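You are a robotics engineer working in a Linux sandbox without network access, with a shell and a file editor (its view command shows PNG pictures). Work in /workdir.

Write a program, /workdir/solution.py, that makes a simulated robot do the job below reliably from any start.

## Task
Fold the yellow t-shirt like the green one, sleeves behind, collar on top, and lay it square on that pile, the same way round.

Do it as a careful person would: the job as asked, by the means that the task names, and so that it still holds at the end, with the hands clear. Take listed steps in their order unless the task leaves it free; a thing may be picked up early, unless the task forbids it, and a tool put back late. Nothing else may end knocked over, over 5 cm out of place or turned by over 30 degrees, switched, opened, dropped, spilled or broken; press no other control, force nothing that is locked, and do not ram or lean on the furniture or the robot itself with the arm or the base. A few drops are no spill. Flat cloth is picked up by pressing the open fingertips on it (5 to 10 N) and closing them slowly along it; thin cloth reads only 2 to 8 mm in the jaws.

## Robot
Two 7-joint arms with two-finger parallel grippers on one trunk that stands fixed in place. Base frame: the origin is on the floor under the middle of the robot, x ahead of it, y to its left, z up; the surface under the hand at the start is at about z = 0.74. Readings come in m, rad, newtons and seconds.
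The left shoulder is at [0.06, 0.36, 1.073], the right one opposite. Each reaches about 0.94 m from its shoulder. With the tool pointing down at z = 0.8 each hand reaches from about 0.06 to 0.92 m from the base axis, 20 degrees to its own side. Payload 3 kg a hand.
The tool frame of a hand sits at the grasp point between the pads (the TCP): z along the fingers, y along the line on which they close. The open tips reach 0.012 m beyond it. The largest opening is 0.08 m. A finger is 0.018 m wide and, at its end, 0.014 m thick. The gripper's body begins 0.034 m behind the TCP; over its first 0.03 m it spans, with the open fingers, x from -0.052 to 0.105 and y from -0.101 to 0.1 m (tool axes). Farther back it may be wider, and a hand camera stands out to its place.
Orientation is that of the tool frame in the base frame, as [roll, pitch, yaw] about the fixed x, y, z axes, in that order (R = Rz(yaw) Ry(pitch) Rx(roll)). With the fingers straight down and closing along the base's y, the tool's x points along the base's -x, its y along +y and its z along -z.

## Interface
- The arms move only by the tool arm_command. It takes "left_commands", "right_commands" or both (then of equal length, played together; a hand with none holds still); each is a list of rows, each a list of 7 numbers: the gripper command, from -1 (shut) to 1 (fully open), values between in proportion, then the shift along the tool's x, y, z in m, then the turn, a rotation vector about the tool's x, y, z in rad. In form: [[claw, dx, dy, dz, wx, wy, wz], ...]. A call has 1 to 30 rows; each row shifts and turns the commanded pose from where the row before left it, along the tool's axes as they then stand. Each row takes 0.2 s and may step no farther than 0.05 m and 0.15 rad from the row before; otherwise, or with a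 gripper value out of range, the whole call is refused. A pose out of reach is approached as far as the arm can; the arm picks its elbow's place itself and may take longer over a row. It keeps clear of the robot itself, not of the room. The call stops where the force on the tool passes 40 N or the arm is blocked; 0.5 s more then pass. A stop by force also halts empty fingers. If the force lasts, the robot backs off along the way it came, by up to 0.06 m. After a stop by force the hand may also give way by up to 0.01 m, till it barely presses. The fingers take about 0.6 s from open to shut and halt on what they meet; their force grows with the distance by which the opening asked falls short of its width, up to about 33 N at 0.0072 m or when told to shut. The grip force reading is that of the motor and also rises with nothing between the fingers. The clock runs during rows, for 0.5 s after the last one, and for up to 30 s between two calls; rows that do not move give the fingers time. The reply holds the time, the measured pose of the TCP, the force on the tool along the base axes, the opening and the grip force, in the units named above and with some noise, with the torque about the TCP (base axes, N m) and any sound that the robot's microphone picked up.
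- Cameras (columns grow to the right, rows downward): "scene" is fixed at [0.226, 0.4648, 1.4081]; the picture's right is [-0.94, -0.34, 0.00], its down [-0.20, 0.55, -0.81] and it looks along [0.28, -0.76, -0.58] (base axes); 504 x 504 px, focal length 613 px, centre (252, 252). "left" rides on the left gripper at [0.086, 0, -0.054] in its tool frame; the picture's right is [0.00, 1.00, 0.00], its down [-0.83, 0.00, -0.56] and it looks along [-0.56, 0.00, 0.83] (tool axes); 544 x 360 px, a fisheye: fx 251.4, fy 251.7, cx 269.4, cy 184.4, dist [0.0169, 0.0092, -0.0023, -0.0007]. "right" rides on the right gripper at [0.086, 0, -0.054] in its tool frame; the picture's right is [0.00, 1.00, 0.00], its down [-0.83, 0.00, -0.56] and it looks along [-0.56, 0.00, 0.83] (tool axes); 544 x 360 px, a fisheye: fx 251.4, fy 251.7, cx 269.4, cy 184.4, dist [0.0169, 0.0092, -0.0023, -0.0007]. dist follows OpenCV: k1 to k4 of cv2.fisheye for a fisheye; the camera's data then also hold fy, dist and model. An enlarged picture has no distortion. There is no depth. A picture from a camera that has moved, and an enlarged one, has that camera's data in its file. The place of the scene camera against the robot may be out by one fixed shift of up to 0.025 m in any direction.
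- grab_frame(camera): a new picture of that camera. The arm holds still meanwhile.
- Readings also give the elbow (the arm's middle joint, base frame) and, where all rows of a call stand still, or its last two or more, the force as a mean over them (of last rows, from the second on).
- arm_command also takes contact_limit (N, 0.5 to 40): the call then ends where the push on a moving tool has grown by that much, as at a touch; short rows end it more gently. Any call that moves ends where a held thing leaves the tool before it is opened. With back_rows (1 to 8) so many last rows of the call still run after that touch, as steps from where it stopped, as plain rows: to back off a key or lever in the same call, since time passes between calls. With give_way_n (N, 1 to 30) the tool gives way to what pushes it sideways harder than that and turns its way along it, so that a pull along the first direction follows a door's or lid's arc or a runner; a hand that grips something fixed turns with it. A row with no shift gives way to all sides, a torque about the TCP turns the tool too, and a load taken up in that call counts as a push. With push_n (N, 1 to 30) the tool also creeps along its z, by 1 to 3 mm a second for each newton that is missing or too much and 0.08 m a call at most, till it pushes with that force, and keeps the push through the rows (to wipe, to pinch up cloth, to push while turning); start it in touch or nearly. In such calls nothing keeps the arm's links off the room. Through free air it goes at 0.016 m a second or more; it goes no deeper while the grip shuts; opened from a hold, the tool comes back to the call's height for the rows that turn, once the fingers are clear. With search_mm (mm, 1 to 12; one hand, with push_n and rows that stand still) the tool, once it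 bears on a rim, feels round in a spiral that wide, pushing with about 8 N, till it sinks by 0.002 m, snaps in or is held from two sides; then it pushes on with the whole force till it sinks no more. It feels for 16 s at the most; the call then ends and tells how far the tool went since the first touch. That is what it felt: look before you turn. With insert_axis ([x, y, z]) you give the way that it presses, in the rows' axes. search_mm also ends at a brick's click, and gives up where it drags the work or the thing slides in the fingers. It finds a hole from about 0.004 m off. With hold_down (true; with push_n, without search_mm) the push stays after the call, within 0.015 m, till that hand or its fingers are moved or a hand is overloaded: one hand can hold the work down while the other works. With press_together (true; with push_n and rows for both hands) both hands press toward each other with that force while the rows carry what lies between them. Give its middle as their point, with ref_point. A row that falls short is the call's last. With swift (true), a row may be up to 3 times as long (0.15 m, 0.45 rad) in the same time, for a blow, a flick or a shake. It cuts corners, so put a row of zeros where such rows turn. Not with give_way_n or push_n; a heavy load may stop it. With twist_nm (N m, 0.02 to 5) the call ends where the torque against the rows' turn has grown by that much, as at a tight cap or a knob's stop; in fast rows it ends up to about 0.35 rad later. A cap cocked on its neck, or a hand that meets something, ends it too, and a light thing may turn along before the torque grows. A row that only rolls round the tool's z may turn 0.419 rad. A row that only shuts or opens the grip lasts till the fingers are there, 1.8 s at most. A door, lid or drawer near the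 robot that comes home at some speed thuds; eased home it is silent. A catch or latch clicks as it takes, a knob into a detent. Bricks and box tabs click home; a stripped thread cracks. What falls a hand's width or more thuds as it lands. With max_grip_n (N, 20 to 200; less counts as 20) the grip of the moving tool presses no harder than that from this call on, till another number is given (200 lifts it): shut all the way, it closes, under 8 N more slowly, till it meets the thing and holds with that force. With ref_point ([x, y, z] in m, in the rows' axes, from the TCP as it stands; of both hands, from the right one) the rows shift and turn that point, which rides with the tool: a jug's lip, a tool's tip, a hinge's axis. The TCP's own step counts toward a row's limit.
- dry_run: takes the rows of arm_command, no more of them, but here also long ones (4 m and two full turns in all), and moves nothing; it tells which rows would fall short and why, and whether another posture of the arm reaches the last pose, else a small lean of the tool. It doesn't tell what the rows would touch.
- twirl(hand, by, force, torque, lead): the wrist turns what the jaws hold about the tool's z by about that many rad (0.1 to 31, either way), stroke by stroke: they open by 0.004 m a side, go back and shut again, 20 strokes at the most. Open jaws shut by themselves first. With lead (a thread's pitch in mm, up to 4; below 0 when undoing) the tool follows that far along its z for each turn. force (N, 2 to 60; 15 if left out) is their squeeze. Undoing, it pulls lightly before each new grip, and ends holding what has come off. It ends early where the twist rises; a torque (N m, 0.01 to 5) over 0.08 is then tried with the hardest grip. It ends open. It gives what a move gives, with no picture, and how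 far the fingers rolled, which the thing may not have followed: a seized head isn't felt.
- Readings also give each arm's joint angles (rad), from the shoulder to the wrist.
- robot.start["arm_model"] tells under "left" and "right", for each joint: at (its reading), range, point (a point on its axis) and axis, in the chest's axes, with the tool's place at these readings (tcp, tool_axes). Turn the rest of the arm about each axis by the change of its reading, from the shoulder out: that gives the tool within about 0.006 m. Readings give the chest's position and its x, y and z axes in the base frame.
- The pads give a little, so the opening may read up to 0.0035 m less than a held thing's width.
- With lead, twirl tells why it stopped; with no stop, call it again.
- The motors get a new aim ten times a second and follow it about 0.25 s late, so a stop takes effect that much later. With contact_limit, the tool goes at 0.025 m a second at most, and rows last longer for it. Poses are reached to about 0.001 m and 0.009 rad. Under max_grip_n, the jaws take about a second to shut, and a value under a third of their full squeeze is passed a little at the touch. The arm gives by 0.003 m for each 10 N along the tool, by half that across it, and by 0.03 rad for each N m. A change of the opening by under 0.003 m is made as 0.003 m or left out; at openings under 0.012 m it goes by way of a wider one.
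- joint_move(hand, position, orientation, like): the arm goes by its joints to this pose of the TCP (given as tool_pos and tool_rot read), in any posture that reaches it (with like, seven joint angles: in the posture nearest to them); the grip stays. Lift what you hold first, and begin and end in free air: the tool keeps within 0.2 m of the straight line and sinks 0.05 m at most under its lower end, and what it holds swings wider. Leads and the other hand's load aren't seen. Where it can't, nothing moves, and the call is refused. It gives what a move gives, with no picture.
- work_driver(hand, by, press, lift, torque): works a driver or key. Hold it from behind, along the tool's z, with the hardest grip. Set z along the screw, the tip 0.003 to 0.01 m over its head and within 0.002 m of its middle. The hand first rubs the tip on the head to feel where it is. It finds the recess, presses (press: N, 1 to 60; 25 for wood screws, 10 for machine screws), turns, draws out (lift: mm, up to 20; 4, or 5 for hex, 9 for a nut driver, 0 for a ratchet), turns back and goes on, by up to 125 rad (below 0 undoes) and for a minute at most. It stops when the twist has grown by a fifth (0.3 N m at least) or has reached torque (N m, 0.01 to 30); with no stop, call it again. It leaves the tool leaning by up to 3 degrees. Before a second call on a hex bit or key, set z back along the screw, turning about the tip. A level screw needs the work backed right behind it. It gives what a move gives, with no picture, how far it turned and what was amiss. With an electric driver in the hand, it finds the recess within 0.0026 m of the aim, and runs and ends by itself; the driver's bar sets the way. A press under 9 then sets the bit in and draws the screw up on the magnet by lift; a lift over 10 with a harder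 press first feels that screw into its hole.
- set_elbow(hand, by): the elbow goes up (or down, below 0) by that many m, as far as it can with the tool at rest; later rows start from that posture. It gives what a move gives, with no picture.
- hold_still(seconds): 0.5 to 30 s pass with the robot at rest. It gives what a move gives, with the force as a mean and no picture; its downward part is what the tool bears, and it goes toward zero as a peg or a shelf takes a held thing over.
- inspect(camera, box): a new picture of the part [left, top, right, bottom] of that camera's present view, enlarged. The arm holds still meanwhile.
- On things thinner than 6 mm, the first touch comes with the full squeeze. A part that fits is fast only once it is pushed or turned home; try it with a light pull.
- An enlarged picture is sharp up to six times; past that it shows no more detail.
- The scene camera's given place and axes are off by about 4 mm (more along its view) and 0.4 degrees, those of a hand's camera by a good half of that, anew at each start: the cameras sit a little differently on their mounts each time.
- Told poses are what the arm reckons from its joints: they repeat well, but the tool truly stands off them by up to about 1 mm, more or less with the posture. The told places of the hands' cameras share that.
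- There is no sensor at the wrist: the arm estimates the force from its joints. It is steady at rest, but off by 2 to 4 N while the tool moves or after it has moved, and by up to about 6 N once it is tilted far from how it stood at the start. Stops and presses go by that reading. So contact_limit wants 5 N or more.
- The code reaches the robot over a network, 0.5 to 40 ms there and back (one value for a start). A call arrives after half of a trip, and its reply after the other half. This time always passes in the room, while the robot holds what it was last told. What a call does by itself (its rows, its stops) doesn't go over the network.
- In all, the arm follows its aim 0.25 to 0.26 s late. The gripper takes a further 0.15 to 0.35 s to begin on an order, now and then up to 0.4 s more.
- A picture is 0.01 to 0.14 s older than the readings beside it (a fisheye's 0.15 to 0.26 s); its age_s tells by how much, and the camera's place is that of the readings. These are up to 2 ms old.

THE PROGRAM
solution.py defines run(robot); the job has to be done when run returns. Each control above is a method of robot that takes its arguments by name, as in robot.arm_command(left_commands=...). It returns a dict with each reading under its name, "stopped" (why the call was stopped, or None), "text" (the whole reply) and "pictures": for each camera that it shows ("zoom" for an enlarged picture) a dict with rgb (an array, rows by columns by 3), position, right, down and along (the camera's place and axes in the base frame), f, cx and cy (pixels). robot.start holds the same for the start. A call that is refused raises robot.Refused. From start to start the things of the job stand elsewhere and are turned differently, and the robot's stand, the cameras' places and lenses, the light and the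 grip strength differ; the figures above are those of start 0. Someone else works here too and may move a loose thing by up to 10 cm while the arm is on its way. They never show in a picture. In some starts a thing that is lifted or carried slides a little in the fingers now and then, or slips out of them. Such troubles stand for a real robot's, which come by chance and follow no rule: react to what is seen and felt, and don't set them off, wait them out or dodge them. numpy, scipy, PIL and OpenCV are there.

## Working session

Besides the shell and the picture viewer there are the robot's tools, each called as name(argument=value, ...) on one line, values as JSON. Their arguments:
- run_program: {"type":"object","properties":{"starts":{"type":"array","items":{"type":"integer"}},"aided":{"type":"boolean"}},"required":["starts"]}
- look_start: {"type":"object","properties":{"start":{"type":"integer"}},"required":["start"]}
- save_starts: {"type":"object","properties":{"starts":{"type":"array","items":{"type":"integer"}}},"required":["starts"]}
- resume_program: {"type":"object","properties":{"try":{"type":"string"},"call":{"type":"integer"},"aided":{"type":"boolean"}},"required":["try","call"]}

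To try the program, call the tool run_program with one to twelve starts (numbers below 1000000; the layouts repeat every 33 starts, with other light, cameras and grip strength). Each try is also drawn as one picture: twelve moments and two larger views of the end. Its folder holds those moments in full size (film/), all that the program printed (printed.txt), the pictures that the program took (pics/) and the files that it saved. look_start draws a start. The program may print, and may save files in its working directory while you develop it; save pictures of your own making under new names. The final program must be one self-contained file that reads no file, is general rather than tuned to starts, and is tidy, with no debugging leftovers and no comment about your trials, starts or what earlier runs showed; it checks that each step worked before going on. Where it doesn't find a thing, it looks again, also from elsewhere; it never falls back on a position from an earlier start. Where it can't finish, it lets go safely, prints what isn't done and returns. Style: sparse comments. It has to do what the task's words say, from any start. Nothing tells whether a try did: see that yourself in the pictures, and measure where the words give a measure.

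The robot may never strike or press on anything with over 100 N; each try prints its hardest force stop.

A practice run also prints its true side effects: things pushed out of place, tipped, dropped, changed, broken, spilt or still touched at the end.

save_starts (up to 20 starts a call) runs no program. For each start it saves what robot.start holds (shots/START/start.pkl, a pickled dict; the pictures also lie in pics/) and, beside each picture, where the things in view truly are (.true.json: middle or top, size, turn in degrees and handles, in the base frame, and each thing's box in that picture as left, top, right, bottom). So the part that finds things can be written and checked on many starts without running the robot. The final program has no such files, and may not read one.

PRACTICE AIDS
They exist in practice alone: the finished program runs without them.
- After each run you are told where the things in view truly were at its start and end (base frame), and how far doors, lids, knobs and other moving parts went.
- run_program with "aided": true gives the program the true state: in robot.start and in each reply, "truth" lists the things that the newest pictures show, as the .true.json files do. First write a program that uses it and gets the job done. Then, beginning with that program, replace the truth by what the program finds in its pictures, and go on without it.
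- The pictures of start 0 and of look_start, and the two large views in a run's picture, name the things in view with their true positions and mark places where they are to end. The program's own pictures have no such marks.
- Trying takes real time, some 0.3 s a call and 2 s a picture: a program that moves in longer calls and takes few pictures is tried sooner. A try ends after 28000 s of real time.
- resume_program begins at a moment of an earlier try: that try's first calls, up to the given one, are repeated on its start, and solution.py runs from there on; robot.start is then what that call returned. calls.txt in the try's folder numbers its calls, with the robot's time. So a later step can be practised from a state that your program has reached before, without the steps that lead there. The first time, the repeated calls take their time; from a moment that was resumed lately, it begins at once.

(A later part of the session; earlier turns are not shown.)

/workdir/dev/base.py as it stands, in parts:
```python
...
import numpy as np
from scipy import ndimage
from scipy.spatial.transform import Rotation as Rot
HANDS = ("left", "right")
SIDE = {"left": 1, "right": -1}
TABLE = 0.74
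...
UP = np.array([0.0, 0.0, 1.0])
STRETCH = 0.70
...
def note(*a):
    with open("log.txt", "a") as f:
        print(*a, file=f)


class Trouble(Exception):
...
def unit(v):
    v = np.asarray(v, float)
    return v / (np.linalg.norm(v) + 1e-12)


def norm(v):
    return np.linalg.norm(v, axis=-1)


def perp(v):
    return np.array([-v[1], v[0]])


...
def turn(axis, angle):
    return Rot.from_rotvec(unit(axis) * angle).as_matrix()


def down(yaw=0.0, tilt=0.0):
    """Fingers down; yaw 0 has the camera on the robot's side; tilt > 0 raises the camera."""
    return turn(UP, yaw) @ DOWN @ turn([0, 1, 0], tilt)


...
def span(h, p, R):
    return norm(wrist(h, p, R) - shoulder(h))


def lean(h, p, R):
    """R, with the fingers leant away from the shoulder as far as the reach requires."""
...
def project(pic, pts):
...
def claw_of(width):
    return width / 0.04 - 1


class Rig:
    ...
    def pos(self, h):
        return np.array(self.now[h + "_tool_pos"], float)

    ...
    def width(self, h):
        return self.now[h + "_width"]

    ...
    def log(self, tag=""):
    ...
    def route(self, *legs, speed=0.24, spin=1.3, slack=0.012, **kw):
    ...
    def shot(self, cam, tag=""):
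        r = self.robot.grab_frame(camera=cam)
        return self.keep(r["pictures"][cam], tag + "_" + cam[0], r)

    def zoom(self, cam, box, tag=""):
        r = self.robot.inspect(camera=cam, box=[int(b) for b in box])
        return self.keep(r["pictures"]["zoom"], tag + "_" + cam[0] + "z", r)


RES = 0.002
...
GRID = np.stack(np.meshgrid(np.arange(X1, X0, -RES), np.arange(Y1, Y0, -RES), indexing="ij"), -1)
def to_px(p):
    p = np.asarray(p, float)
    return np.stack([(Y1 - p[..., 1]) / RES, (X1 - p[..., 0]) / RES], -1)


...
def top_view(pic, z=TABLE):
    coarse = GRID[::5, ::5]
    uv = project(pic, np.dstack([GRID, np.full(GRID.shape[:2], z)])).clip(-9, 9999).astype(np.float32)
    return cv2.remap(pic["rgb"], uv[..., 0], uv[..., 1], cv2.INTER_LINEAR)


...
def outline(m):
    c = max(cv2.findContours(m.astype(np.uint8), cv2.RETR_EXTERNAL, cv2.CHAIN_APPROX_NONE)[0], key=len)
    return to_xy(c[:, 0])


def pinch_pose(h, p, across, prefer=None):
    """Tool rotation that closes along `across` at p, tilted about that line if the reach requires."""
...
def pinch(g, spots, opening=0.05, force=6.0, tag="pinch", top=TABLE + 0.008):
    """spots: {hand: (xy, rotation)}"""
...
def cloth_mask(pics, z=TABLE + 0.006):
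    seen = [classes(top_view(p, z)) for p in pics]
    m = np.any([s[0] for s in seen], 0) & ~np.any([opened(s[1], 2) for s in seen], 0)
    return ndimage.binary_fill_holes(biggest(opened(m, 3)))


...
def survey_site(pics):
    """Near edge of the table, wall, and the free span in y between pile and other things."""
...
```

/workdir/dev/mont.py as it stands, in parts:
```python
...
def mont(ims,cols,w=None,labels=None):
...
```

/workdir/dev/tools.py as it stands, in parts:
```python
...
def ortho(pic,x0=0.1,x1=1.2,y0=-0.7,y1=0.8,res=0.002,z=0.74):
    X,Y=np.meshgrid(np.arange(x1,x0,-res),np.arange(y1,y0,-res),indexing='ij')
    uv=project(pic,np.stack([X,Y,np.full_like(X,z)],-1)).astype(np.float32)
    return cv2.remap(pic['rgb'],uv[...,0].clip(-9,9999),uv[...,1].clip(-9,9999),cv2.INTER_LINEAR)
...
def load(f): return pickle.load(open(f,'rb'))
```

View /workdir/dev/m1.png

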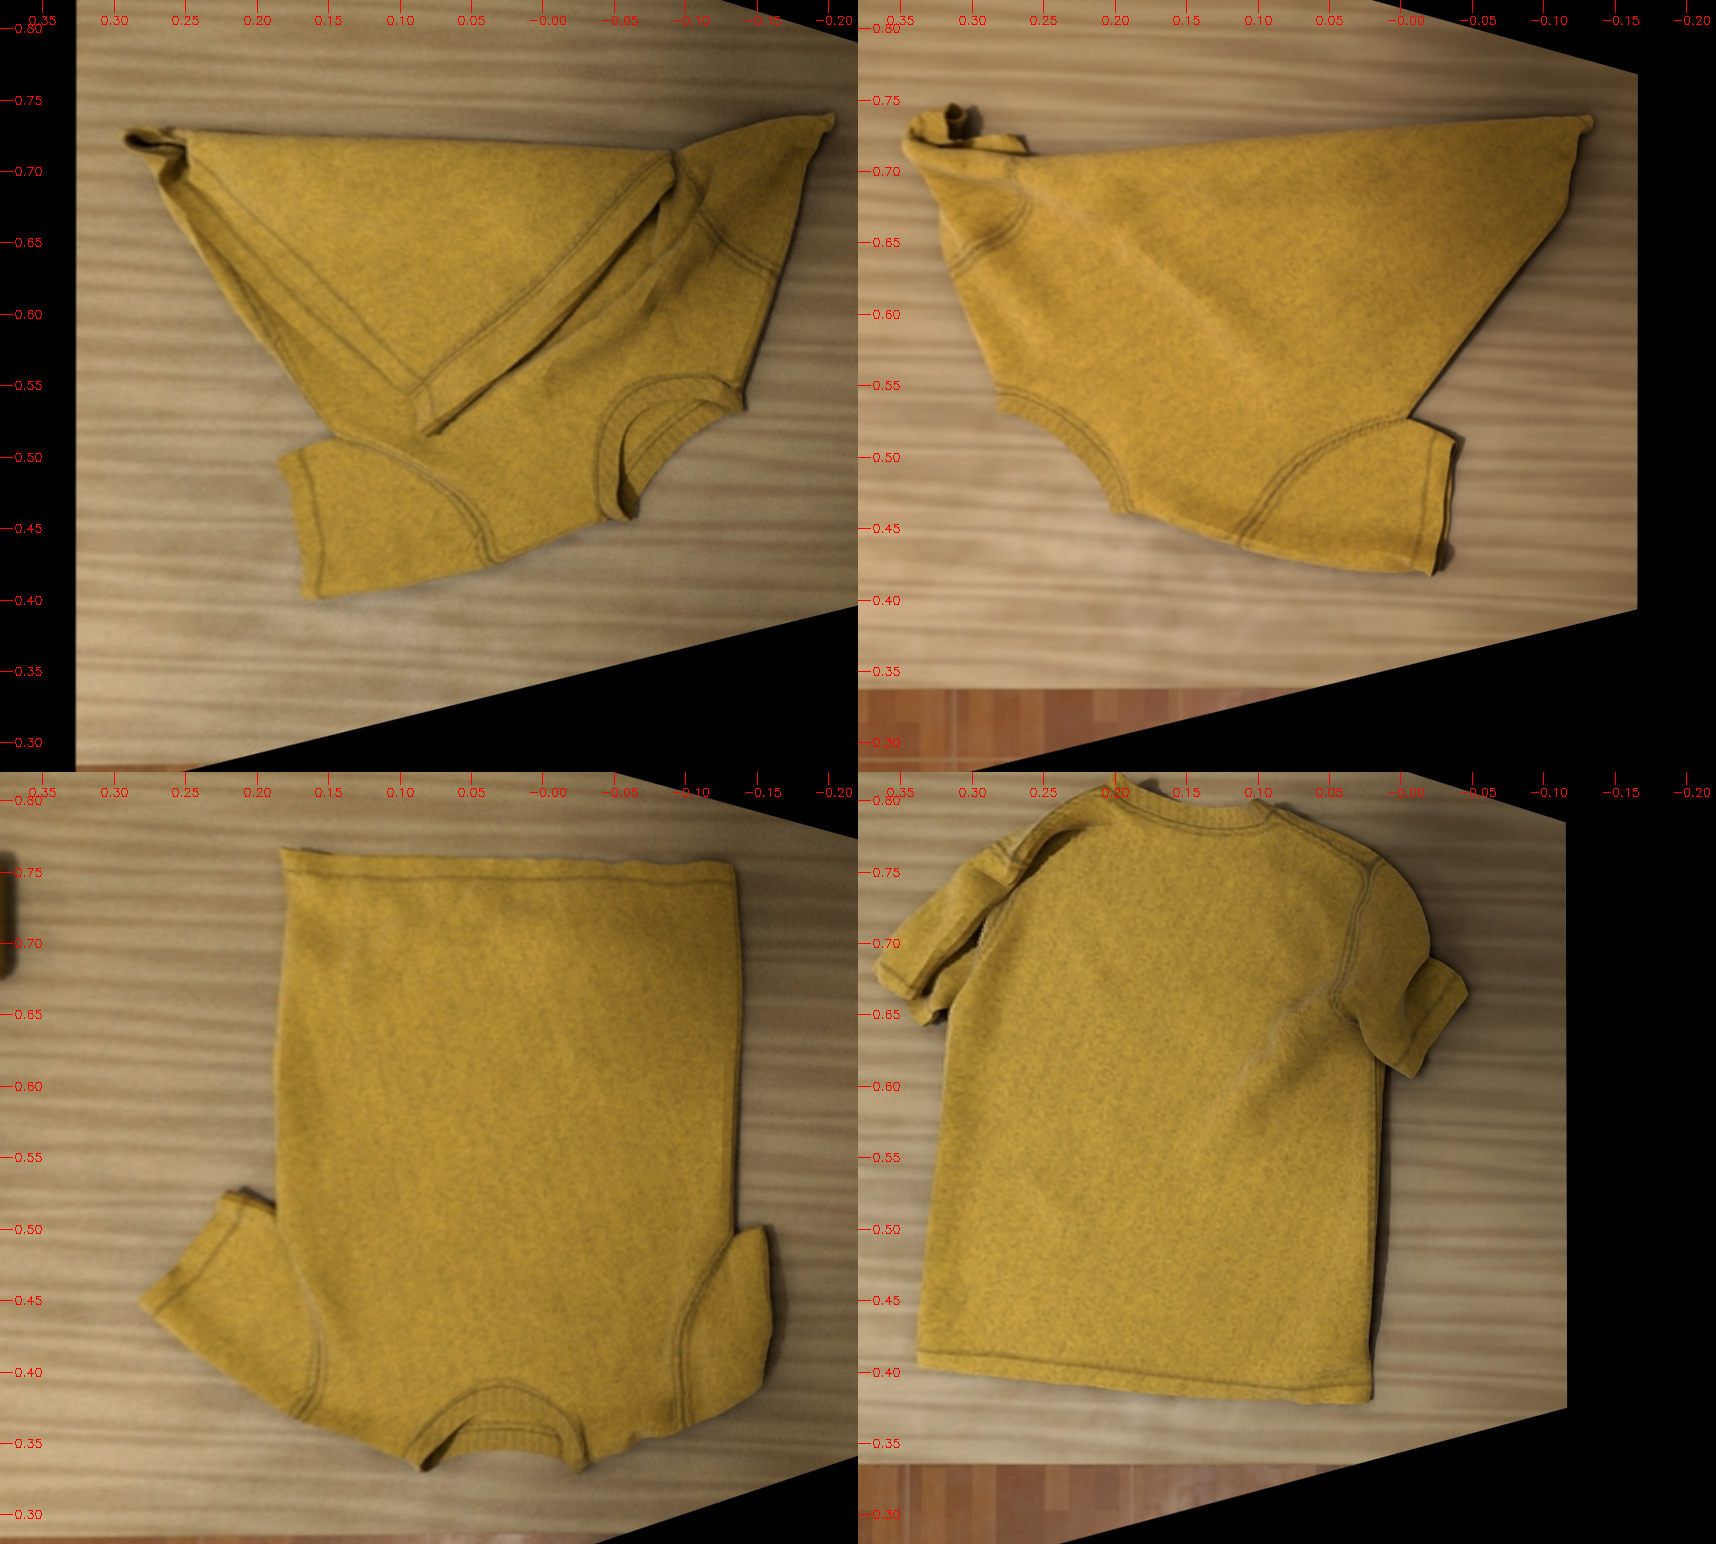

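```bash
cd /workdir; cat > dev/vis.py <<'E'


# Half outline of the open shirt: distance from the neck toward the hem, and from the middle line.
HALF = np.array([[0.016, 0], [0.012, 0.03], [0, 0.055], [0.035, 0.135], [0.115, 0.25], [0.195, 0.193],
                 [0.18, 0.158], [0.43, 0.158], [0.43, 0]])
CUFF, HEM = HALF[4], HALF[7]
LENGTH = HEM[0]
PATTERN = np.vstack([HALF, HALF[-2:0:-1] * [1, -1]])


class Frame:
    def __init__(self, origin, angle):
        self.origin, self.angle = np.asarray(origin, float), angle
        self.axis = np.array([np.cos(angle), np.sin(angle)])
        self.axes = np.array([self.axis, perp(self.axis)])

    def out(self, q):
        return self.origin + np.asarray(q, float) @ self.axes

    def into(self, p):
        return (np.asarray(p, float) - self.origin) @ self.axes.T


def sample(image, p):
    uv = to_px(p)
    return ndimage.map_coordinates(image, [uv[..., 1], uv[..., 0]], order=1, mode="nearest")


def depth_map(m):
    """Distance from the outline, positive inside."""
    inside, outside = (cv2.distanceTransform(k.astype(np.uint8), cv2.DIST_L2, 5) for k in (m, ~m))
    return RES * np.where(m, inside - 0.5, 0.5 - outside)


def filled(polygon):
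    return cv2.fillPoly(np.zeros(GRID.shape[:2], np.uint8), [np.round(16 * to_px(polygon)).astype(np.int32)], 1, shift=4) > 0


def rim(polygon, step=0.008):
    """Points along a polygon and their outward normals."""
    pts, normals = [], []
    sign = -np.sign(cv2.contourArea(polygon.astype(np.float32), True))
    for a, b in zip(polygon, np.roll(polygon, -1, 0)):
        n = max(1, int(round(norm(b - a) / step)))
        pts += [a + (b - a) * (k + 0.5) / n for k in range(n)]
        normals += [sign * perp(unit(b - a))] * n
    return np.array(pts), np.array(normals)


def fit_pattern(m, pattern=PATTERN):
    """The pose of the pattern that shares most outline with the mask and leaves little cloth outside."""
    depth = depth_map(m)
    pts, normals = rim(pattern)
    cloth = GRID[::5, ::5][m[::5, ::5]]
    shape = depth_map(filled(pattern + [0.4, 0]))

    def score(origins, angle, band):
        axes = Frame([0, 0], angle).axes
        soft = [np.clip(sample(depth, origins[:, None] + (pts + s * band * normals) @ axes) / band, -1, 1) for s in (-1, 1)]
        stray = np.clip(-sample(shape, (cloth - origins[:, None]) @ axes.T + [0.4, 0]) / 0.02, 0, 1)
        return (np.clip((soft[0] - soft[1]) / 2, 0, 1) ** 2).mean(1) - 1.5 * stray.mean(1)

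    C = outline(m)
    N = np.roll(C, -4, 0) - np.roll(C, 4, 0)
    N = np.sign(cv2.contourArea(C.astype(np.float32), True)) * np.c_[N[:, 1], -N[:, 0]] / (norm(N)[:, None] + 1e-9)
    C, N = C[::3], N[::3]
    guesses = []
    for angle in np.radians(np.arange(0, 360, 5)):
        axes = Frame([0, 0], angle).axes
        i, j = np.nonzero(N @ (normals @ axes).T > 0.94)
        votes = np.histogram2d(*(C[i] - (pts @ axes)[j]).T, bins=[np.arange(-0.3, 1.6, 0.01), np.arange(-1.1, 1.2, 0.01)])[0]
        votes = cv2.GaussianBlur(votes, (0, 0), 0.8)
        peaks = np.argwhere((votes == cv2.dilate(votes, np.ones((3, 3)))) & (votes > 0.4 * votes.max()))
        origins = peaks[np.argsort(-votes[tuple(peaks.T)])[:8]] * 0.01 + [-0.295, -1.095]
        s = score(origins, angle, 0.012)
        guesses.append((s.max(), *origins[s.argmax()], angle))
    fits = [minimize(lambda v: -score(v[None, :2], v[2], 0.008)[0], g[1:], method="Nelder-Mead",
                     options=dict(initial_simplex=np.array(g[1:]) + np.vstack([np.zeros(3), np.diag([0.008, 0.008, 0.04])]), xatol=1e-3, fatol=2e-3))
            for g in sorted(guesses)[-8:]]
    best = min(fits, key=lambda f: f.fun)
    return Frame(best.x[:2], best.x[2]), -best.fun


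def patch(pic, frame, s, t, z=TABLE + 0.004):
    """The picture resampled over a rectangle of the frame, a millimetre to the pixel."""
    q = np.stack(np.meshgrid(np.arange(*s, 0.001), np.arange(*t, 0.001), indexing="ij"), -1)
    uv = project(pic, np.dstack([frame.out(q), np.full(q.shape[:2], z)])).clip(-9, 9999).astype(np.float32)
    return cv2.remap(pic["rgb"], uv[..., 0], uv[..., 1], cv2.INTER_CUBIC)


def neckline(pic, frame, z=TABLE + 0.004):
    """How plainly the stitches of the deep front neckline show."""
    lum = np.log(patch(pic, frame, (-0.03, 0.11), (-0.09, 0.09), z)[..., :2].mean(-1).astype(np.float32) + 4)
    dark = cv2.GaussianBlur(lum, (0, 0), 3.5) - cv2.GaussianBlur(lum, (0, 0), 1.0)
    a = np.linspace(-1.0, 1.0, 41)
    best = []
    for deep in np.arange(50, 73):
        for wide in (54, 60, 66):
            for shift in range(-9, 10, 3):
                for skew in (-6, -3, 0, 3, 6):
                    line = dark[np.round(30 + deep - 50 * (1 - np.cos(a)) + skew * np.sin(a)).astype(int), np.round(90 + shift + 0.9 * wide * np.sin(a)).astype(int)]
                    best.append(np.percentile(line, 30))
    return max(best)
E
sed -i 's/^from scipy import ndimage/from scipy import ndimage\nfrom scipy.optimize import minimize/' dev/base.py
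cat > dev/t1.py <<'E'
from dev.tools import *
exec(open('dev/vis.py').read())
ims=[];lab=[]
for s in [2,3,5,6,10,13,16,25,28]:
    fs=sorted(glob.glob(f'runs/006_start{s}/v*_flat_*z.pkl'))
    for a,b in zip(fs[::2],fs[1::2]):
        pics=[load(a),load(b)]
        m=cloth_mask(pics); t=time.time()
        F,sc=fit_pattern(m); t1=time.time()-t
        nl=[neckline(p,F) for p in pics]
        im=top_view(pics[1]).copy()
        cv2.polylines(im,[to_px(F.out(PATTERN)).round().astype(np.int32)],True,(255,0,0),1)
        cv2.polylines(im,[to_px(outline(m)).round().astype(np.int32)],True,(0,0,255),1)
        ims.append(im[130:480,180:555,::-1].copy()); lab.append(f'{s} {sc:.2f} n {nl[0]:.3f} {nl[1]:.3f} t{t1:.1f}/{time.time()-t:.1f}')
cv2.imwrite('dev/m1.png',mont(ims,5,375,lab))
E
python3 dev/t1.py
```

```text
(no output)
```

View /workdir/dev/m1.png

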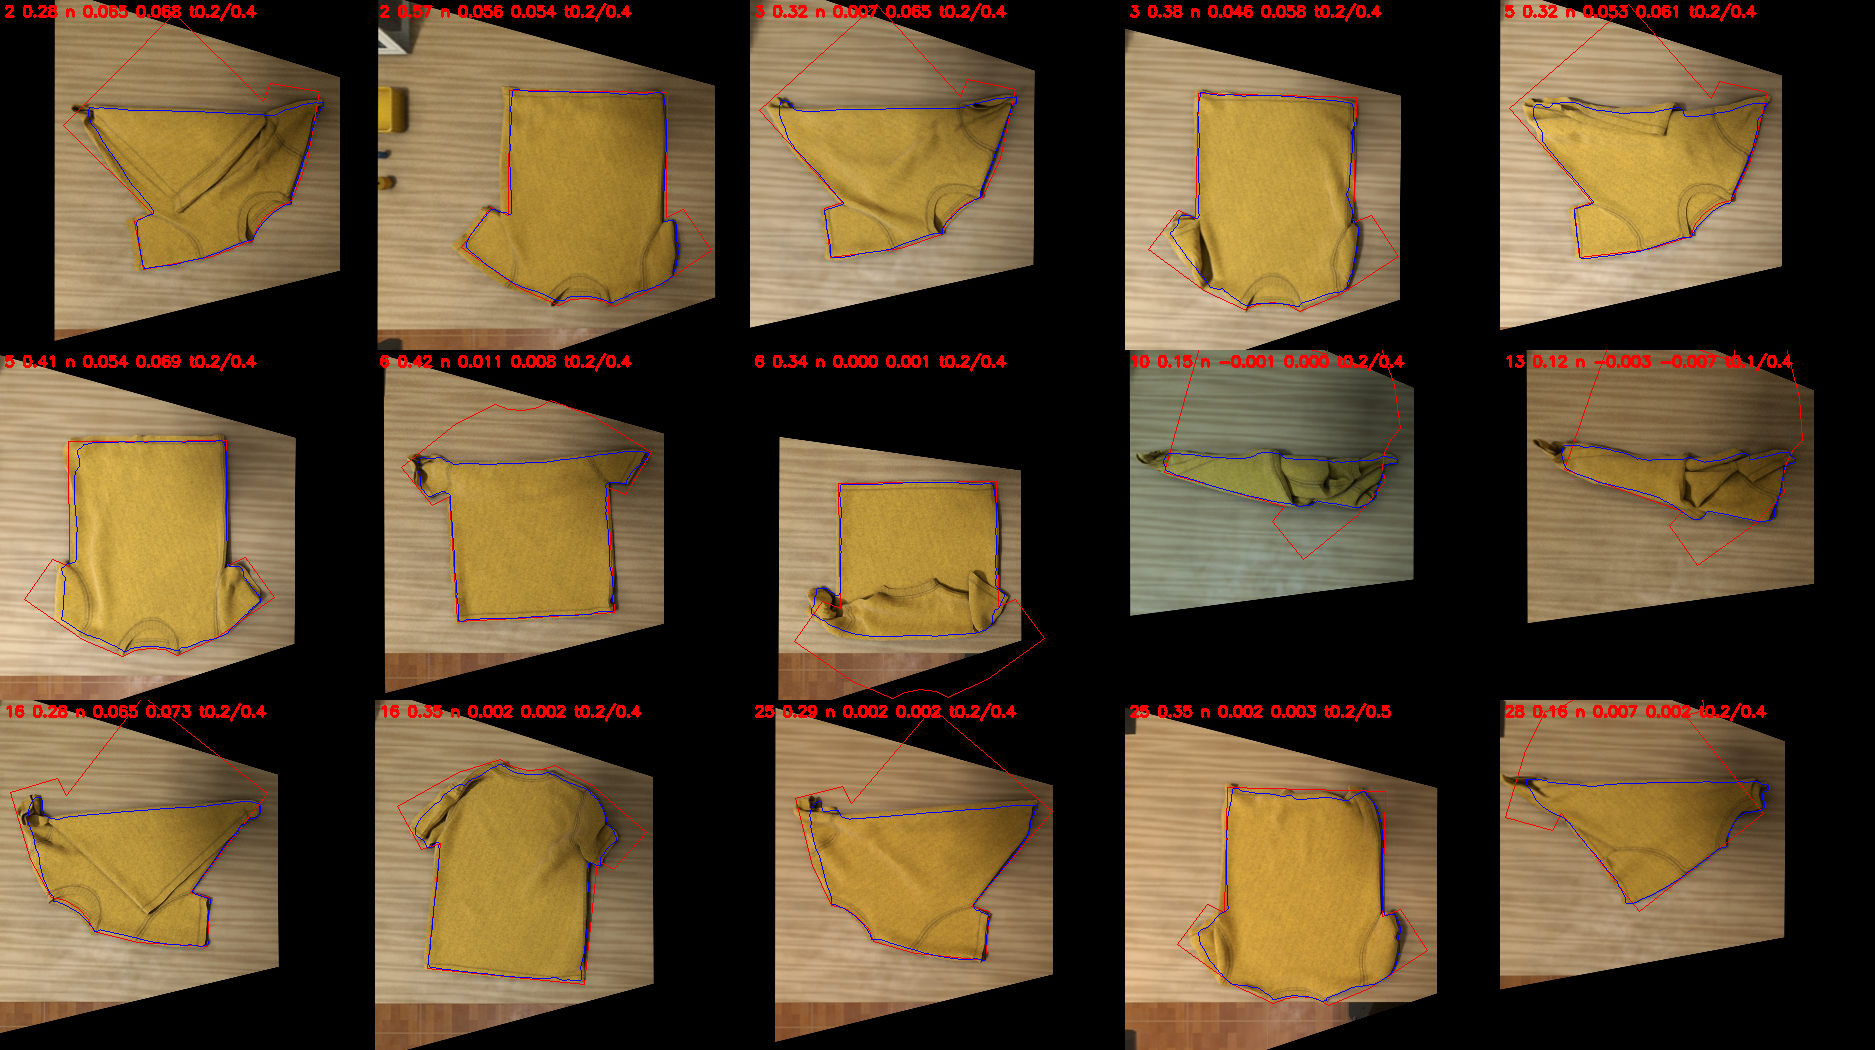

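```bash
cd /workdir; cat runs/006_start2/calls.txt | cut -c1-110 | tail -32; grep -v truth runs/006_start2/log.txt | cut -c1-200; cat runs/006_start25/calls.txt | cut -c1-60 | tail -24 | head -12;  python3 - <<'E'
import json,numpy as np
for s in range(33):
    T=json.load(open(f'shots/{s}/pics/000_scene.true.json'))['things']
    if s==0: print(T)
E
```

```text
38 51.2 s arm_command
39 51.2 s dry_run
40 54.9 s arm_command
41 54.9 s dry_run
42 56.1 s arm_command
43 56.1 s dry_run
44 57.0 s arm_command
45 57.0 s dry_run
46 59.3 s arm_command
47 59.3 s grab_frame
48 59.3 s grab_frame
49 59.4 s inspect
50 59.4 s inspect
51 59.4 s dry_run
52 60.9 s arm_command
53 61.0 s dry_run
54 63.2 s arm_command
55 70.5 s arm_command
56 70.5 s dry_run
57 74.5 s arm_command
58 74.6 s dry_run
59 77.7 s arm_command
60 77.7 s dry_run
61 78.9 s arm_command
62 78.9 s dry_run
63 79.8 s arm_command
64 79.9 s dry_run
65 81.5 s arm_command
66 81.5 s grab_frame
67 81.5 s grab_frame
68 81.6 s inspect
69 81.6 s inspect
   dry {'stopped': None, 'text': 'every row is in reach', 'every row is in reach': ''}
{'edge': 0.286, 'wall': -0.63, 'low': -0.303, 'high': 0.362, 'clear': 0.564, 'X': 0.48}
var 0
pinch near t=7.0/22 | l [ 0.559 -0.308  0.783] F[-1.4, 4.6, 19.3] w0.0496 | r [ 0.33  -0.299  1.15 ] F[0.3, 1.2, 2.4] w0.0801 el -0.39
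pinch shut t=15.5/220 | l [ 0.563 -0.31   0.754] F[0.7, 1.9, 6.7] w0.0031 | r [ 0.331 -0.3    1.15 ] F[-0.1, 1.2, 2.1] w0.0801 el -0.39
     []
laid t=21.2/371 | l [0.481 0.302 0.772] F[-0.9, -0.7, 0.8] w0.0028 | r [ 0.449 -0.118  1.13 ] F[-0.6, 1.6, 1.4] w0.0801 el -0.36
length 0.3441249191790686
pinch near t=29.1/434 | l [ 0.466 -0.024  0.761] F[-1.6, 0.7, 0.2] w0.0498 | r [ 0.33  -0.299  1.15 ] F[-1.8, 0.9, 1.6] w0.0801 el -0.39
pinch shut t=33.4/526 | l [ 0.466 -0.025  0.754] F[-1.3, 2.6, 5.4] w0.0025 | r [ 0.33  -0.299  1.15 ] F[-1.7, 0.6, 1.7] w0.0801 el -0.39
     []
laid t=40.4/630 | l [0.479 0.301 0.774] F[-1.3, 0.5, 0.8] w0.0025 | r [ 0.449 -0.121  1.13 ] F[-0.9, 0.6, -0.4] w0.0801 el -0.36
length 0.45495367896083716
pinch near t=44.2/707 | l [0.479 0.301 0.774] F[-0.3, 1.4, 1.0] w0.0025 | r [ 0.628 -0.111  0.761] F[-2.0, -1.2, 1.1] w0.0501 el -0.26
pinch shut t=47.5/751 | l [0.478 0.301 0.774] F[-0.2, 1.3, 1.1] w0.0025 | r [ 0.628 -0.11   0.754] F[-2.7, -1.1, 6.0] w0.0048 el -0.26
     []
gap 0.43861712232880284
hung t=51.2/834 | l [0.392 0.252 1.091] F[-1.0, 0.3, 0.5] w0.0025 | r [ 0.39  -0.192  1.088] F[-0.8, 0.6, 0.3] w0.0045 el -0.4
spread t=54.9/883 | l [0.719 0.252 0.765] F[-1.5, 0.3, 1.3] w0.0025 | r [ 0.72  -0.192  0.766] F[0.0, 2.3, -0.8] w0.0045 el -0.29
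free t=59.3/909 | l [0.57  0.201 1.17 ] F[0.4, 0.5, 1.1] w0.0801 | r [ 0.571 -0.142  1.17 ] F[0.1, 1.4, 2.5] w0.0801 el -0.33
shoulders [(array([0.44536329, 0.00951123]), array([0.93632918, 0.35112344])), (array([ 0.60698275, -0.1524552 ]), array([0.29827499, 0.95447998]))]
pinch near t=63.2/934 | l [0.444 0.008 0.761] F[-0.4, 0.9, 1.8] w0.0451 | r [ 0.606 -0.152  0.759] F[0.2, 1.1, 0.5] w0.0451 el -0.28
pinch shut t=70.5/1040 | l [0.445 0.008 0.755] F[-2.7, 0.8, 4.8] w0.0022 | r [ 0.607 -0.151  0.754] F[-2.8, 0.5, 6.7] w0.0053 el -0.28
     []
way -1
hung t=74.5/1085 | l [0.812 0.147 1.187] F[0.3, 0.2, 1.1] w0.0022 | r [ 0.81  -0.088  1.187] F[-1.7, -0.9, 0.0] w0.0031 el -0.28
spread t=77.7/1107 | l [0.378 0.148 0.766] F[-0.8, -0.4, 0.8] w0.0022 | r [ 0.381 -0.087  0.763] F[0.5, 1.3, 2.4] w0.0031 el -0.24
free t=81.5/1128 | l [0.58  0.198 1.169] F[-0.1, 1.0, -0.2] w0.0801 | r [ 0.58  -0.141  1.17 ] F[-0.4, -0.1, 0.6] w0.0795 el -0.33
61 75.5 s arm_command
62 75.6 s grab_frame
63 75.6 s grab_frame
64 75.7 s inspect
65 75.8 s inspect
66 75.9 s dry_run
67 78.2 s arm_command
68 78.2 s dry_run
69 80.5 s arm_command
70 88.0 s arm_command
71 88.1 s dry_run
72 92.1 s arm_command
[{'name': 'yellow t-shirt', 'centre': [0.416, -0.048, 0.77], 'corners': [[0.314, -0.01, 0.742], [0.35, -0.122, 0.775], [0.492, -0.112, 0.79], [0.455, 0.075, 0.758]], 'top_z': 0.818, 'own_corners': [[0.382, -0.034, 0.741], [0.395, 0.023, 0.742], [0.374, -0.013, 0.763], [0.45, -0.05, 0.741]], 'lies_open': 0.21, 'neck': [0.454, 0.013, 0.743], 'box': [180, 351, 315, 504]}, {'name': 'folded green t-shirt', 'centre': [0.417, -0.329, 0.771], 'size': [0.189, 0.229, 0.021], 'yaw': -96.0, 'tilt': 0, 'foot_top_z': [0.761, 0.782], 'box': [233, 248, 379, 338]}, {'name': 'folded blue t-shirt', 'centre': [0.427, -0.332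, 0.75], 'size': [0.189, 0.229, 0.021], 'yaw': -99.0, 'tilt': 0, 'foot_top_z': [0.738, 0.762], 'box': [229, 295, 372, 350]}]
```

```bash
cd /workdir; cat > dev/e5.py <<'E'


BITE = 0.04
FOLD = 0.092


def natural(h):
    return down(-SIDE[h] * np.pi / 2)


def reaches(h, p, R):
    p = np.asarray(p, float)
    return span(h, p, lean(h, p, R)) < STRETCH + 0.003


def release(g, hands, rise=0.08, shift=(0, 0)):
    g.route({h: (None, None, claw_of(0.025)) for h in hands} | {"rows": 2})
    g.route({h: (g.pos(h) + [*shift, 0.02],) for h in hands}, {h: (g.pos(h) + [*shift, rise],) for h in hands})


def view(g, x, y, tag):
    g.route({h: ([min(x, 0.6), y + SIDE[h] * 0.17, 1.17], natural(h), 1.0) for h in HANDS}, speed=0.45, spin=2)
    pics = [g.shot(h, tag) for h in HANDS]
    P = outline(cloth_mask(pics))
    near = []
    for h, pic in zip(HANDS, pics):
        uv = project(pic, np.c_[P, np.full(len(P), TABLE)]).clip(0, [544, 360])
        near.append(g.zoom(h, np.clip([*(uv.min(0) - 14), *(uv.max(0) + 14)], 0, [544, 360, 544, 360]), tag))
    g.log(tag)
    return cloth_mask(near), near


def corner(Q, q, direction, radius):
    near = Q[norm(Q - q) < radius]
    return near[np.argmax(near @ direction)] if len(near) > 20 else None


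def side_spots(m, F, side):
    Q = F.into(GRID[m]) * [1, side]
    cuff, hem = corner(Q, CUFF, [-0.1, 1], 0.06), corner(Q, HEM, [1, 1], 0.08)
    if cuff is None or hem is None:
        return None
    return np.array([cuff + [0.004, -0.016], hem + [-0.018, -0.006]]) * [1, side]


def take(g, F, spots, across=None):
    """Pinches two spots of the pattern; tells which hand has which."""
    across = perp(F.axis) if across is None else across
    P = F.out(spots)
    order = np.argsort(-P[:, 1])
    poses = {h: (P[i], pinch_pose(h, np.r_[P[i], 0.756], across)) for h, i in zip(HANDS, order)}
    if any(R is None for _, R in poses.values()):
        raise Trouble("cannot reach")
    g.route({h: ([*p, 0.88], R, claw_of(BITE)) for h, (p, R) in poses.items()}, speed=0.45, spin=2)
    pinch(g, poses, BITE, top=TABLE + 0.006)
    if min(g.width(h) for h in HANDS) < 0.001:
        raise Trouble("missed")
    return {h: np.array([spots[i][0], abs(spots[i][1]) - BITE / 2]) for h, i in zip(HANDS, order)}


def lay(g, held, crease, yc):
    """Hangs the shirt from one side and draws it toward the robot; the near fold line ends at x = crease."""
    way = np.sign(held["left"][0] - held["right"][0])
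    y = {h: yc + way * (held[h][0] - LENGTH / 2) + SIDE[h] * 0.002 for h in HANDS}
    t = {h: held[h][1] for h in HANDS}

    def pose(touch, slip=0.0, clear=0.0):
        return {h: ([crease + FOLD - min(touch, t[h]) + slip, y[h], TABLE + 0.025 + clear + max(t[h] - touch, 0)], natural(h)) for h in HANDS}
    first, slip = -CUFF[1], 0.03
    while not all(reaches(h, *v) for h, v in pose(first, slip, 0.02).items()):
        slip -= 0.01
    note("slip", slip)
    mid = (g.pos("left") + g.pos("right")) / 2
    g.route({h: (g.pos(h) + 0.12 * UP,) for h in HANDS}, pose(first, mid[0] - crease - FOLD + first, 0.02), pose(first, slip, 0.02), speed=0.3)
    g.log("hung")
    g.route(pose(first, slip), pose(first + 0.06, slip - 0.02), pose(min(t.values()), 0.025), pose(max(t.values()), 0.025), pose(1), speed=0.24)
    g.log("laid")


def fold_over(g, radius, toward, tilt=0.35):
    """Carries what the hands hold over a fold line that lies radius[h] from each."""
    start = {h: g.pos(h) for h in radius}
    R = {h: g.aim[h] for h in radius}
    d = np.r_[toward, 0]
    legs = []
    for a in np.radians([30, 60, 90, 120, 150, 180]):
        legs.append({h: (np.r_[(start[h] + d * r * (1 - np.cos(a)))[:2], TABLE + 0.026 + 0.85 * r * np.sin(a) + (0.006 if a > 2 else 0)],
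                         turn(np.cross(UP, d), tilt * a / np.pi) @ R[h]) for h, r in radius.items()})
    g.route(*legs, speed=0.15)
    g.log("folded")
    release(g, list(radius), shift=0.015 * np.asarray(toward))


def clipped(lo, hi):
    return np.c_[PATTERN[:, 0], PATTERN[:, 1].clip(lo, hi)]


def flatten(g, S):
    yc = (S["low"] + S["high"]) / 2
    crease = max(0.45, S["edge"] + 0.025)
    for k in range(4):
        m, pics = view(g, crease + 0.1, yc, "flat")
        F, score = fit_pattern(m)
        front = max(neckline(p, F) for p in pics) > 0.025
        cover = (m & filled(F.out(PATTERN))).sum() / filled(F.out(PATTERN)).sum()
        near = -np.sign(perp(F.axis)[0])
        spots = {s: side_spots(m, F, s * near) for s in (1, -1)}
        spots = {s: q for s, q in spots.items() if q is not None and F.out(q)[:, 0].min() > S["edge"] + 0.015}
        note("fit", score, "cover", cover, "front", front, spots)
        if score < 0.22 or not spots:
            raise Trouble("no fit")
        side = (-1 if front else 1) if len(spots) == 2 else list(spots)[0]
        back_up = front == (side < 0)
        held = take(g, F, spots[side])
        if back_up and cover > 0.9:
            lay(g, held, crease, yc)
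            fold_over(g, {h: held[h][1] - FOLD for h in HANDS}, np.array([1.0, 0]))
            return
        lay(g, held, max(crease, S["edge"] + 0.185) if back_up else crease, yc)
        release(g, HANDS)
    raise Trouble("not flat")


def second_side(g, S):
    yc = (S["low"] + S["high"]) / 2
    m, pics = view(g, 0.58, yc, "one")
    F, score = fit_pattern(m, clipped(-FOLD, 1))
    G, other = fit_pattern(m, clipped(-1, FOLD))
    F, side = (F, 1) if score > other else (G, -1)
    note("one", score, other)
    held = take(g, F, side_spots(m, F, side))
    fold_over(g, {h: held[h][1] - FOLD + 0.01 for h in HANDS}, -side * perp(F.axis))


def halve(g, S):
    yc = (S["low"] + S["high"]) / 2
    m, pics = view(g, 0.55, yc, "strip")
    F, score = fit_pattern(m, clipped(-FOLD, FOLD))
    note("strip", score, F.origin, F.angle)


def body(g):
    g.route({"left": ([0.38, 0.12, 1.25], down()), "right": ([0.38, -0.28, 1.2], down())}, speed=0.45, spin=2)
    S = survey_site([g.shot(h, "site") for h in HANDS])
    note(S)
    flatten(g, S)
    second_side(g, S)
    halve(g, S)


def run(robot):
    g = Rig(robot)
    try:
        body(g)
        print("done")
    except Trouble as e:
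        print("trouble", e)
E
cat dev/base.py dev/vis.py dev/e5.py > solution.py
R=runs/006_start2; python3 dev/fake.py 2 $R/v001* $R/v002* $R/v008* $R/v009* $R/v010* $R/v011* $R/v012* $R/v013* $R/v014* $R/v015*
```

```text
   dry {'text': 'ok'}
{'edge': 0.286, 'wall': -0.63, 'low': -0.303, 'high': 0.362, 'clear': 0.564}
flat t=2.4/0 | l [0.55  0.199 1.17 ] F[0.0, 0.0, 0.0] w0.08 | r [ 0.55 -0.14  1.17] F[0.0, 0.0, 0.0] w0.08 el -0.34
fit 0.28172263503074646 cover 0.6592979307719499 front True {1: array([[0.11855152, 0.23095909],
       [0.38996628, 0.10359907]])}
pinch near t=5.4/1 | l [0.7   0.247 0.758] F[0.0, 0.0, 0.0] w0.04 | r [0.418 0.144 0.758] F[0.0, 0.0, 0.0] w0.04 el -0.34
pinch shut t=6.9/1 | l [0.7   0.247 0.758] F[0.0, 0.0, 0.0] w0.004 | r [0.418 0.144 0.758] F[0.0, 0.0, 0.0] w0.004 el -0.34
     []
slip 0.03
hung t=10.4/1 | l [0.822 0.206 1.119] F[0.0, 0.0, 0.0] w0.004 | r [ 0.822 -0.069  1.246] F[0.0, 0.0, 0.0] w0.004 el -0.34
laid t=14.3/1 | l [0.458 0.206 0.765] F[0.0, 0.0, 0.0] w0.004 | r [ 0.331 -0.069  0.765] F[0.0, 0.0, 0.0] w0.004 el -0.34
flat t=17.8/1 | l [0.55 0.2  1.17] F[0.0, 0.0, 0.0] w0.08 | r [ 0.55 -0.14  1.17] F[0.0, 0.0, 0.0] w0.08 el -0.34
fit 0.5730699896812439 cover 0.9313888510290309 front True {-1: array([[0.11814683, 0.22467364],
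       [0.41338275, 0.14493306]])}
trouble cannot reach
```

resume_program(try="006_start2", call=46)

```text
start 2: the program ran to its end; ended at 139 s after 67 calls; force stops 0; side effects: none; picture: runs/007_start2/film.png
truly, at the start (base frame, m): yellow t-shirt middle [0.502, -0.221, 0.77], its own corners (two of the hem, then the upper outer ends) [[0.47, -0.203, 0.741], [0.49, -0.148, 0.742], [0.465, -0.181, 0.763], [0.535, -0.227, 0.741]], the middle of its top edge [0.547, -0.165, 0.743], 21% lying open; folded green t-shirt middle [0.493, -0.422, 0.771], turned -106.0 degrees; folded blue t-shirt middle [0.503, -0.422, 0.75], turned -109.0 degrees
truly, at the end (base frame, m): yellow t-shirt middle [0.545, 0.019, 0.749], its own corners (two of the hem, then the upper outer ends) [[0.514, 0.246, 0.744], [0.585, 0.23, 0.749], [0.507, -0.073, 0.765], [0.582, -0.086, 0.749]], the middle of its top edge [0.52, -0.152, 0.742], 47% lying open
done
```

resume_program(try="006_start25", call=61)

```text
start 25: the program ran to its end; ended at 158 s after 67 calls; force stops 0; side effects: none; picture: runs/008_start25/film.png
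truly, at the start (base frame, m): yellow t-shirt middle [0.604, -0.041, 0.77], its own corners (two of the hem, then the upper outer ends) [[0.567, -0.044, 0.741], [0.553, 0.013, 0.742], [0.55, -0.029, 0.763], [0.635, -0.027, 0.741]], the middle of its top edge [0.609, 0.031, 0.743], 21% lying open; folded green t-shirt middle [0.519, -0.384, 0.771], turned -96.0 degrees; folded blue t-shirt middle [0.529, -0.387, 0.75], turned -99.0 degrees; scrap tray middle [0.768, 0.525, 0.751], turned -90.0 degrees
truly, at the end (base frame, m): yellow t-shirt middle [0.56, 0.094, 0.747], its own corners (two of the hem, then the upper outer ends) [[0.604, -0.126, 0.761], [0.453, -0.108, 0.755], [0.596, 0.186, 0.747], [0.529, 0.195, 0.767]], the middle of its top edge [0.58, 0.291, 0.742], 54% lying open
done
```

```bash
cd /workdir; cat > dev/zv.py <<'E'
"""ortho montage of the zoom pictures of runs: zv.py cols width run [run...]"""
from dev.tools import *
import sys
cols,w=int(sys.argv[1]),int(sys.argv[2])
ims=[];lab=[]
for r in sys.argv[3:]:
    pat='*_rz' 
    if ':' in r: r,pat=r.split(':')
    for f in sorted(glob.glob(f'runs/{r}/v{pat}.pkl')):
        p=load(f); im=ortho(p,0.25,0.9,-0.27,0.43,0.7/w,z=0.745)
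        ims.append(im[...,::-1].copy()); lab.append(f.split('/')[1].split('start')[1]+' '+f.split('/')[-1][1:-4])
cv2.imwrite('dev/m1.png',mont(ims,cols,w,lab))
E
python3 dev/zv.py 4 480 007_start2 008_start25; ls -l --time-style=full-iso runs/007_start2/film.png runs/008_start25/film.png; for r in 007_start2 008_start25; do grep -v truth runs/$r/log.txt | cut -c1-170; done
```

```text
-rw-r--r-- 1 agent agent 1133014 1970-01-01 00:00:00.000000000 +0000 runs/007_start2/film.png
-rw-r--r-- 1 agent agent 1181548 1970-01-01 00:00:00.000000000 +0000 runs/008_start25/film.png
   dry {'stopped': None, 'text': 'every row is in reach', 'every row is in reach': ''}
{'edge': 0.29, 'wall': -0.644, 'low': -0.305, 'high': 0.36, 'clear': 0.568}
flat t=63.6/15 | l [0.548 0.196 1.17 ] F[-1.3, 0.2, 1.3] w0.0801 | r [ 0.549 -0.144  1.172] F[-0.5, 1.1, 0.6] w0.0801 el -0.34
fit 0.2813877463340759 cover 0.6604458268532919 front True {1: array([[0.11869314, 0.2305202 ],
       [0.38864101, 0.10445243]])}
pinch near t=67.9/31 | l [0.697 0.249 0.757] F[-1.3, -0.6, 2.4] w0.04 | r [0.418 0.145 0.756] F[0.8, 0.2, 1.7] w0.04 el -0.16
pinch shut t=79.6/117 | l [0.698 0.248 0.756] F[-0.4, -0.8, 5.7] w0.0045 | r [0.42  0.146 0.755] F[0.8, -0.5, 4.8] w0.0045 el -0.16
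     []
slip 0.03
hung t=84.0/141 | l [0.822 0.204 1.116] F[-1.2, -0.6, -0.2] w0.0045 | r [ 0.823 -0.072  1.242] F[1.5, 0.5, -2.0] w0.0042 el -0.28
laid t=88.0/161 | l [0.46  0.204 0.763] F[1.6, -0.6, -0.2] w0.0045 | r [ 0.332 -0.069  0.765] F[0.6, 1.7, -0.1] w0.0045 el -0.24
flat t=92.1/178 | l [0.549 0.199 1.171] F[0.8, 1.4, -1.2] w0.0798 | r [ 0.552 -0.142  1.169] F[-1.1, 1.5, 0.7] w0.0801 el -0.34
fit 0.42504769563674927 cover 0.9190731031485154 front True {1: array([[0.10129507, 0.22453793],
       [0.38958037, 0.12034935]]), -1: array([[ 0.1186166 , -0.23522214],
       [ 0.39988738, -0.14548831]])}
pinch near t=95.8/183 | l [0.714 0.207 0.757] F[-1.0, -0.3, 1.3] w0.0398 | r [ 0.789 -0.08   0.756] F[-0.8, 0.6, 1.1] w0.04 el -0.25
pinch shut t=106.1/225 | l [0.714 0.206 0.754] F[-2.8, 0.1, 5.9] w0.0025 | r [ 0.79  -0.079  0.755] F[-2.4, 0.2, 6.2] w0.0048 el -0.25
     []
slip 0.03
hung t=108.9/239 | l [0.822 0.215 1.161] F[-1.0, -0.9, 0.9] w0.0025 | r [ 0.82  -0.07   1.249] F[-0.2, -1.7, -0.4] w0.0045 el -0.27
laid t=113.0/259 | l [0.417 0.214 0.764] F[0.8, 0.3, 0.9] w0.0025 | r [ 0.331 -0.07   0.762] F[0.2, 0.8, 0.3] w0.0045 el -0.23
folded t=116.4/277 | l [0.484 0.214 0.772] F[0.6, 1.2, 2.0] w0.0025 | r [ 0.577 -0.07   0.772] F[-1.3, 0.6, 2.7] w0.0042 el -0.25
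one t=120.2/294 | l [0.581 0.198 1.17 ] F[0.7, 0.0, 0.1] w0.0801 | r [ 0.58  -0.142  1.169] F[0.1, 0.3, -0.7] w0.0801 el -0.33
one 0.29864081740379333 0.49744585156440735
pinch near t=123.6/299 | l [0.69  0.206 0.756] F[-0.2, 0.5, 1.3] w0.04 | r [ 0.757 -0.086  0.756] F[0.0, -0.4, 2.7] w0.04 el -0.25
pinch shut t=130.9/349 | l [0.69  0.206 0.754] F[-0.1, 0.3, 6.6] w0.0039 | r [ 0.757 -0.086  0.755] F[-1.0, 1.0, 6.2] w0.0045 el -0.25
     []
folded t=134.4/388 | l [0.594 0.208 0.77 ] F[-0.2, -0.3, 1.3] w0.0036 | r [ 0.52  -0.084  0.771] F[1.3, -0.1, 1.0] w0.0045 el -0.19
strip t=138.6/418 | l [0.55  0.197 1.17 ] F[0.4, -0.8, 2.5] w0.0801 | r [ 0.55  -0.142  1.169] F[-0.7, 0.1, -0.1] w0.0801 el -0.34
strip 0.5388827919960022 [ 0.52707043 -0.19322991] 1.5065589561740933
   dry {'stopped': None, 'text': 'every row is in reach', 'every row is in reach': ''}
{'edge': 0.336, 'wall': -0.538, 'low': -0.279, 'high': 0.456, 'clear': 0.616}
flat t=80.3/10 | l [0.547 0.255 1.172] F[-1.4, -1.1, 1.2] w0.0795 | r [ 0.551 -0.083  1.17 ] F[0.3, -0.1, -0.3] w0.0799 el -0.32
fit 0.2872668206691742 cover 0.646600566572238 front False {1: array([[ 0.11887404, -0.23210424],
       [ 0.40118669, -0.1207378 ]])}
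pinch near t=85.2/17 | l [ 0.434 -0.018  0.758] F[-2.7, -0.6, 3.2] w0.0396 | r [ 0.72  -0.117  0.759] F[0.5, -0.1, 1.6] w0.04 el -0.26
pinch shut t=93.9/56 | l [ 0.434 -0.018  0.755] F[-1.5, -1.5, 5.9] w0.0033 | r [ 0.721 -0.117  0.756] F[-0.4, 0.2, 5.8] w0.0044 el -0.26
     []
slip 0.03
hung t=98.5/83 | l [0.895 0.186 1.242] F[-3.5, -0.2, 1.5] w0.0033 | r [ 0.895 -0.099  1.129] F[0.7, 0.3, -3.0] w0.0041 el -0.27
laid t=102.7/108 | l [0.402 0.188 0.766] F[-2.8, -0.6, 0.2] w0.0033 | r [ 0.514 -0.1    0.764] F[1.3, 1.1, 0.5] w0.0041 el -0.25
flat t=107.1/129 | l [0.549 0.258 1.17 ] F[-2.8, -1.4, 2.1] w0.0799 | r [ 0.55  -0.082  1.17 ] F[-0.2, 0.9, -0.1] w0.0799 el -0.32
fit 0.5925767421722412 cover 0.9546517318253493 front False {1: array([[ 0.11675642, -0.22558065],
       [ 0.40616349, -0.12031733]]), -1: array([[0.11203427, 0.23265776],
       [0.4124834 , 0.14419679]])}
pinch near t=111.1/135 | l [0.4   0.191 0.758] F[-1.6, -0.9, 2.1] w0.04 | r [ 0.493 -0.102  0.758] F[0.9, 0.7, 1.7] w0.04 el -0.24
pinch shut t=120.5/181 | l [0.4   0.191 0.755] F[-2.9, -2.2, 5.9] w0.0037 | r [ 0.493 -0.101  0.755] F[1.8, -0.9, 6.2] w0.0037 el -0.24
     []
slip 0.03
hung t=125.2/205 | l [0.824 0.19  1.237] F[-1.6, -1.8, 0.9] w0.0033 | r [ 0.823 -0.105  1.131] F[1.2, 1.0, -1.5] w0.0037 el -0.27
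laid t=130.1/233 | l [0.336 0.189 0.766] F[-0.3, -1.5, 1.6] w0.0033 | r [ 0.443 -0.104  0.764] F[1.9, 0.6, -0.3] w0.0037 el -0.24
folded t=133.1/251 | l [0.563 0.189 0.771] F[-2.2, 0.5, 0.9] w0.0033 | r [ 0.459 -0.103  0.771] F[-1.2, 1.1, 0.5] w0.0037 el -0.26
one t=137.6/270 | l [0.581 0.26  1.17 ] F[-0.8, -2.7, 0.8] w0.0795 | r [ 0.579 -0.082  1.17 ] F[0.0, 0.4, 0.2] w0.0795 el -0.31
one 0.45291078090667725 0.2578894793987274
pinch near t=141.7/275 | l [0.791 0.184 0.756] F[-2.9, -0.3, 0.9] w0.0396 | r [ 0.698 -0.112  0.756] F[0.3, 1.5, 0.9] w0.0396 el -0.26
pinch shut t=149.5/312 | l [0.792 0.184 0.755] F[-5.2, 0.3, 5.8] w0.0044 | r [ 0.698 -0.111  0.754] F[1.0, 0.7, 6.0] w0.0041 el -0.26
     []
folded t=153.8/334 | l [0.525 0.187 0.769] F[-3.6, -1.0, 1.6] w0.0044 | r [ 0.611 -0.111  0.769] F[1.0, 0.6, 0.0] w0.0041 el -0.22
strip t=157.9/353 | l [0.548 0.258 1.171] F[-1.1, -0.7, 0.9] w0.0795 | r [ 0.549 -0.082  1.17 ] F[0.2, 0.5, -0.5] w0.0799 el -0.32
strip 0.6154800057411194 [0.56709168 0.29966272] 4.665396819087244
```

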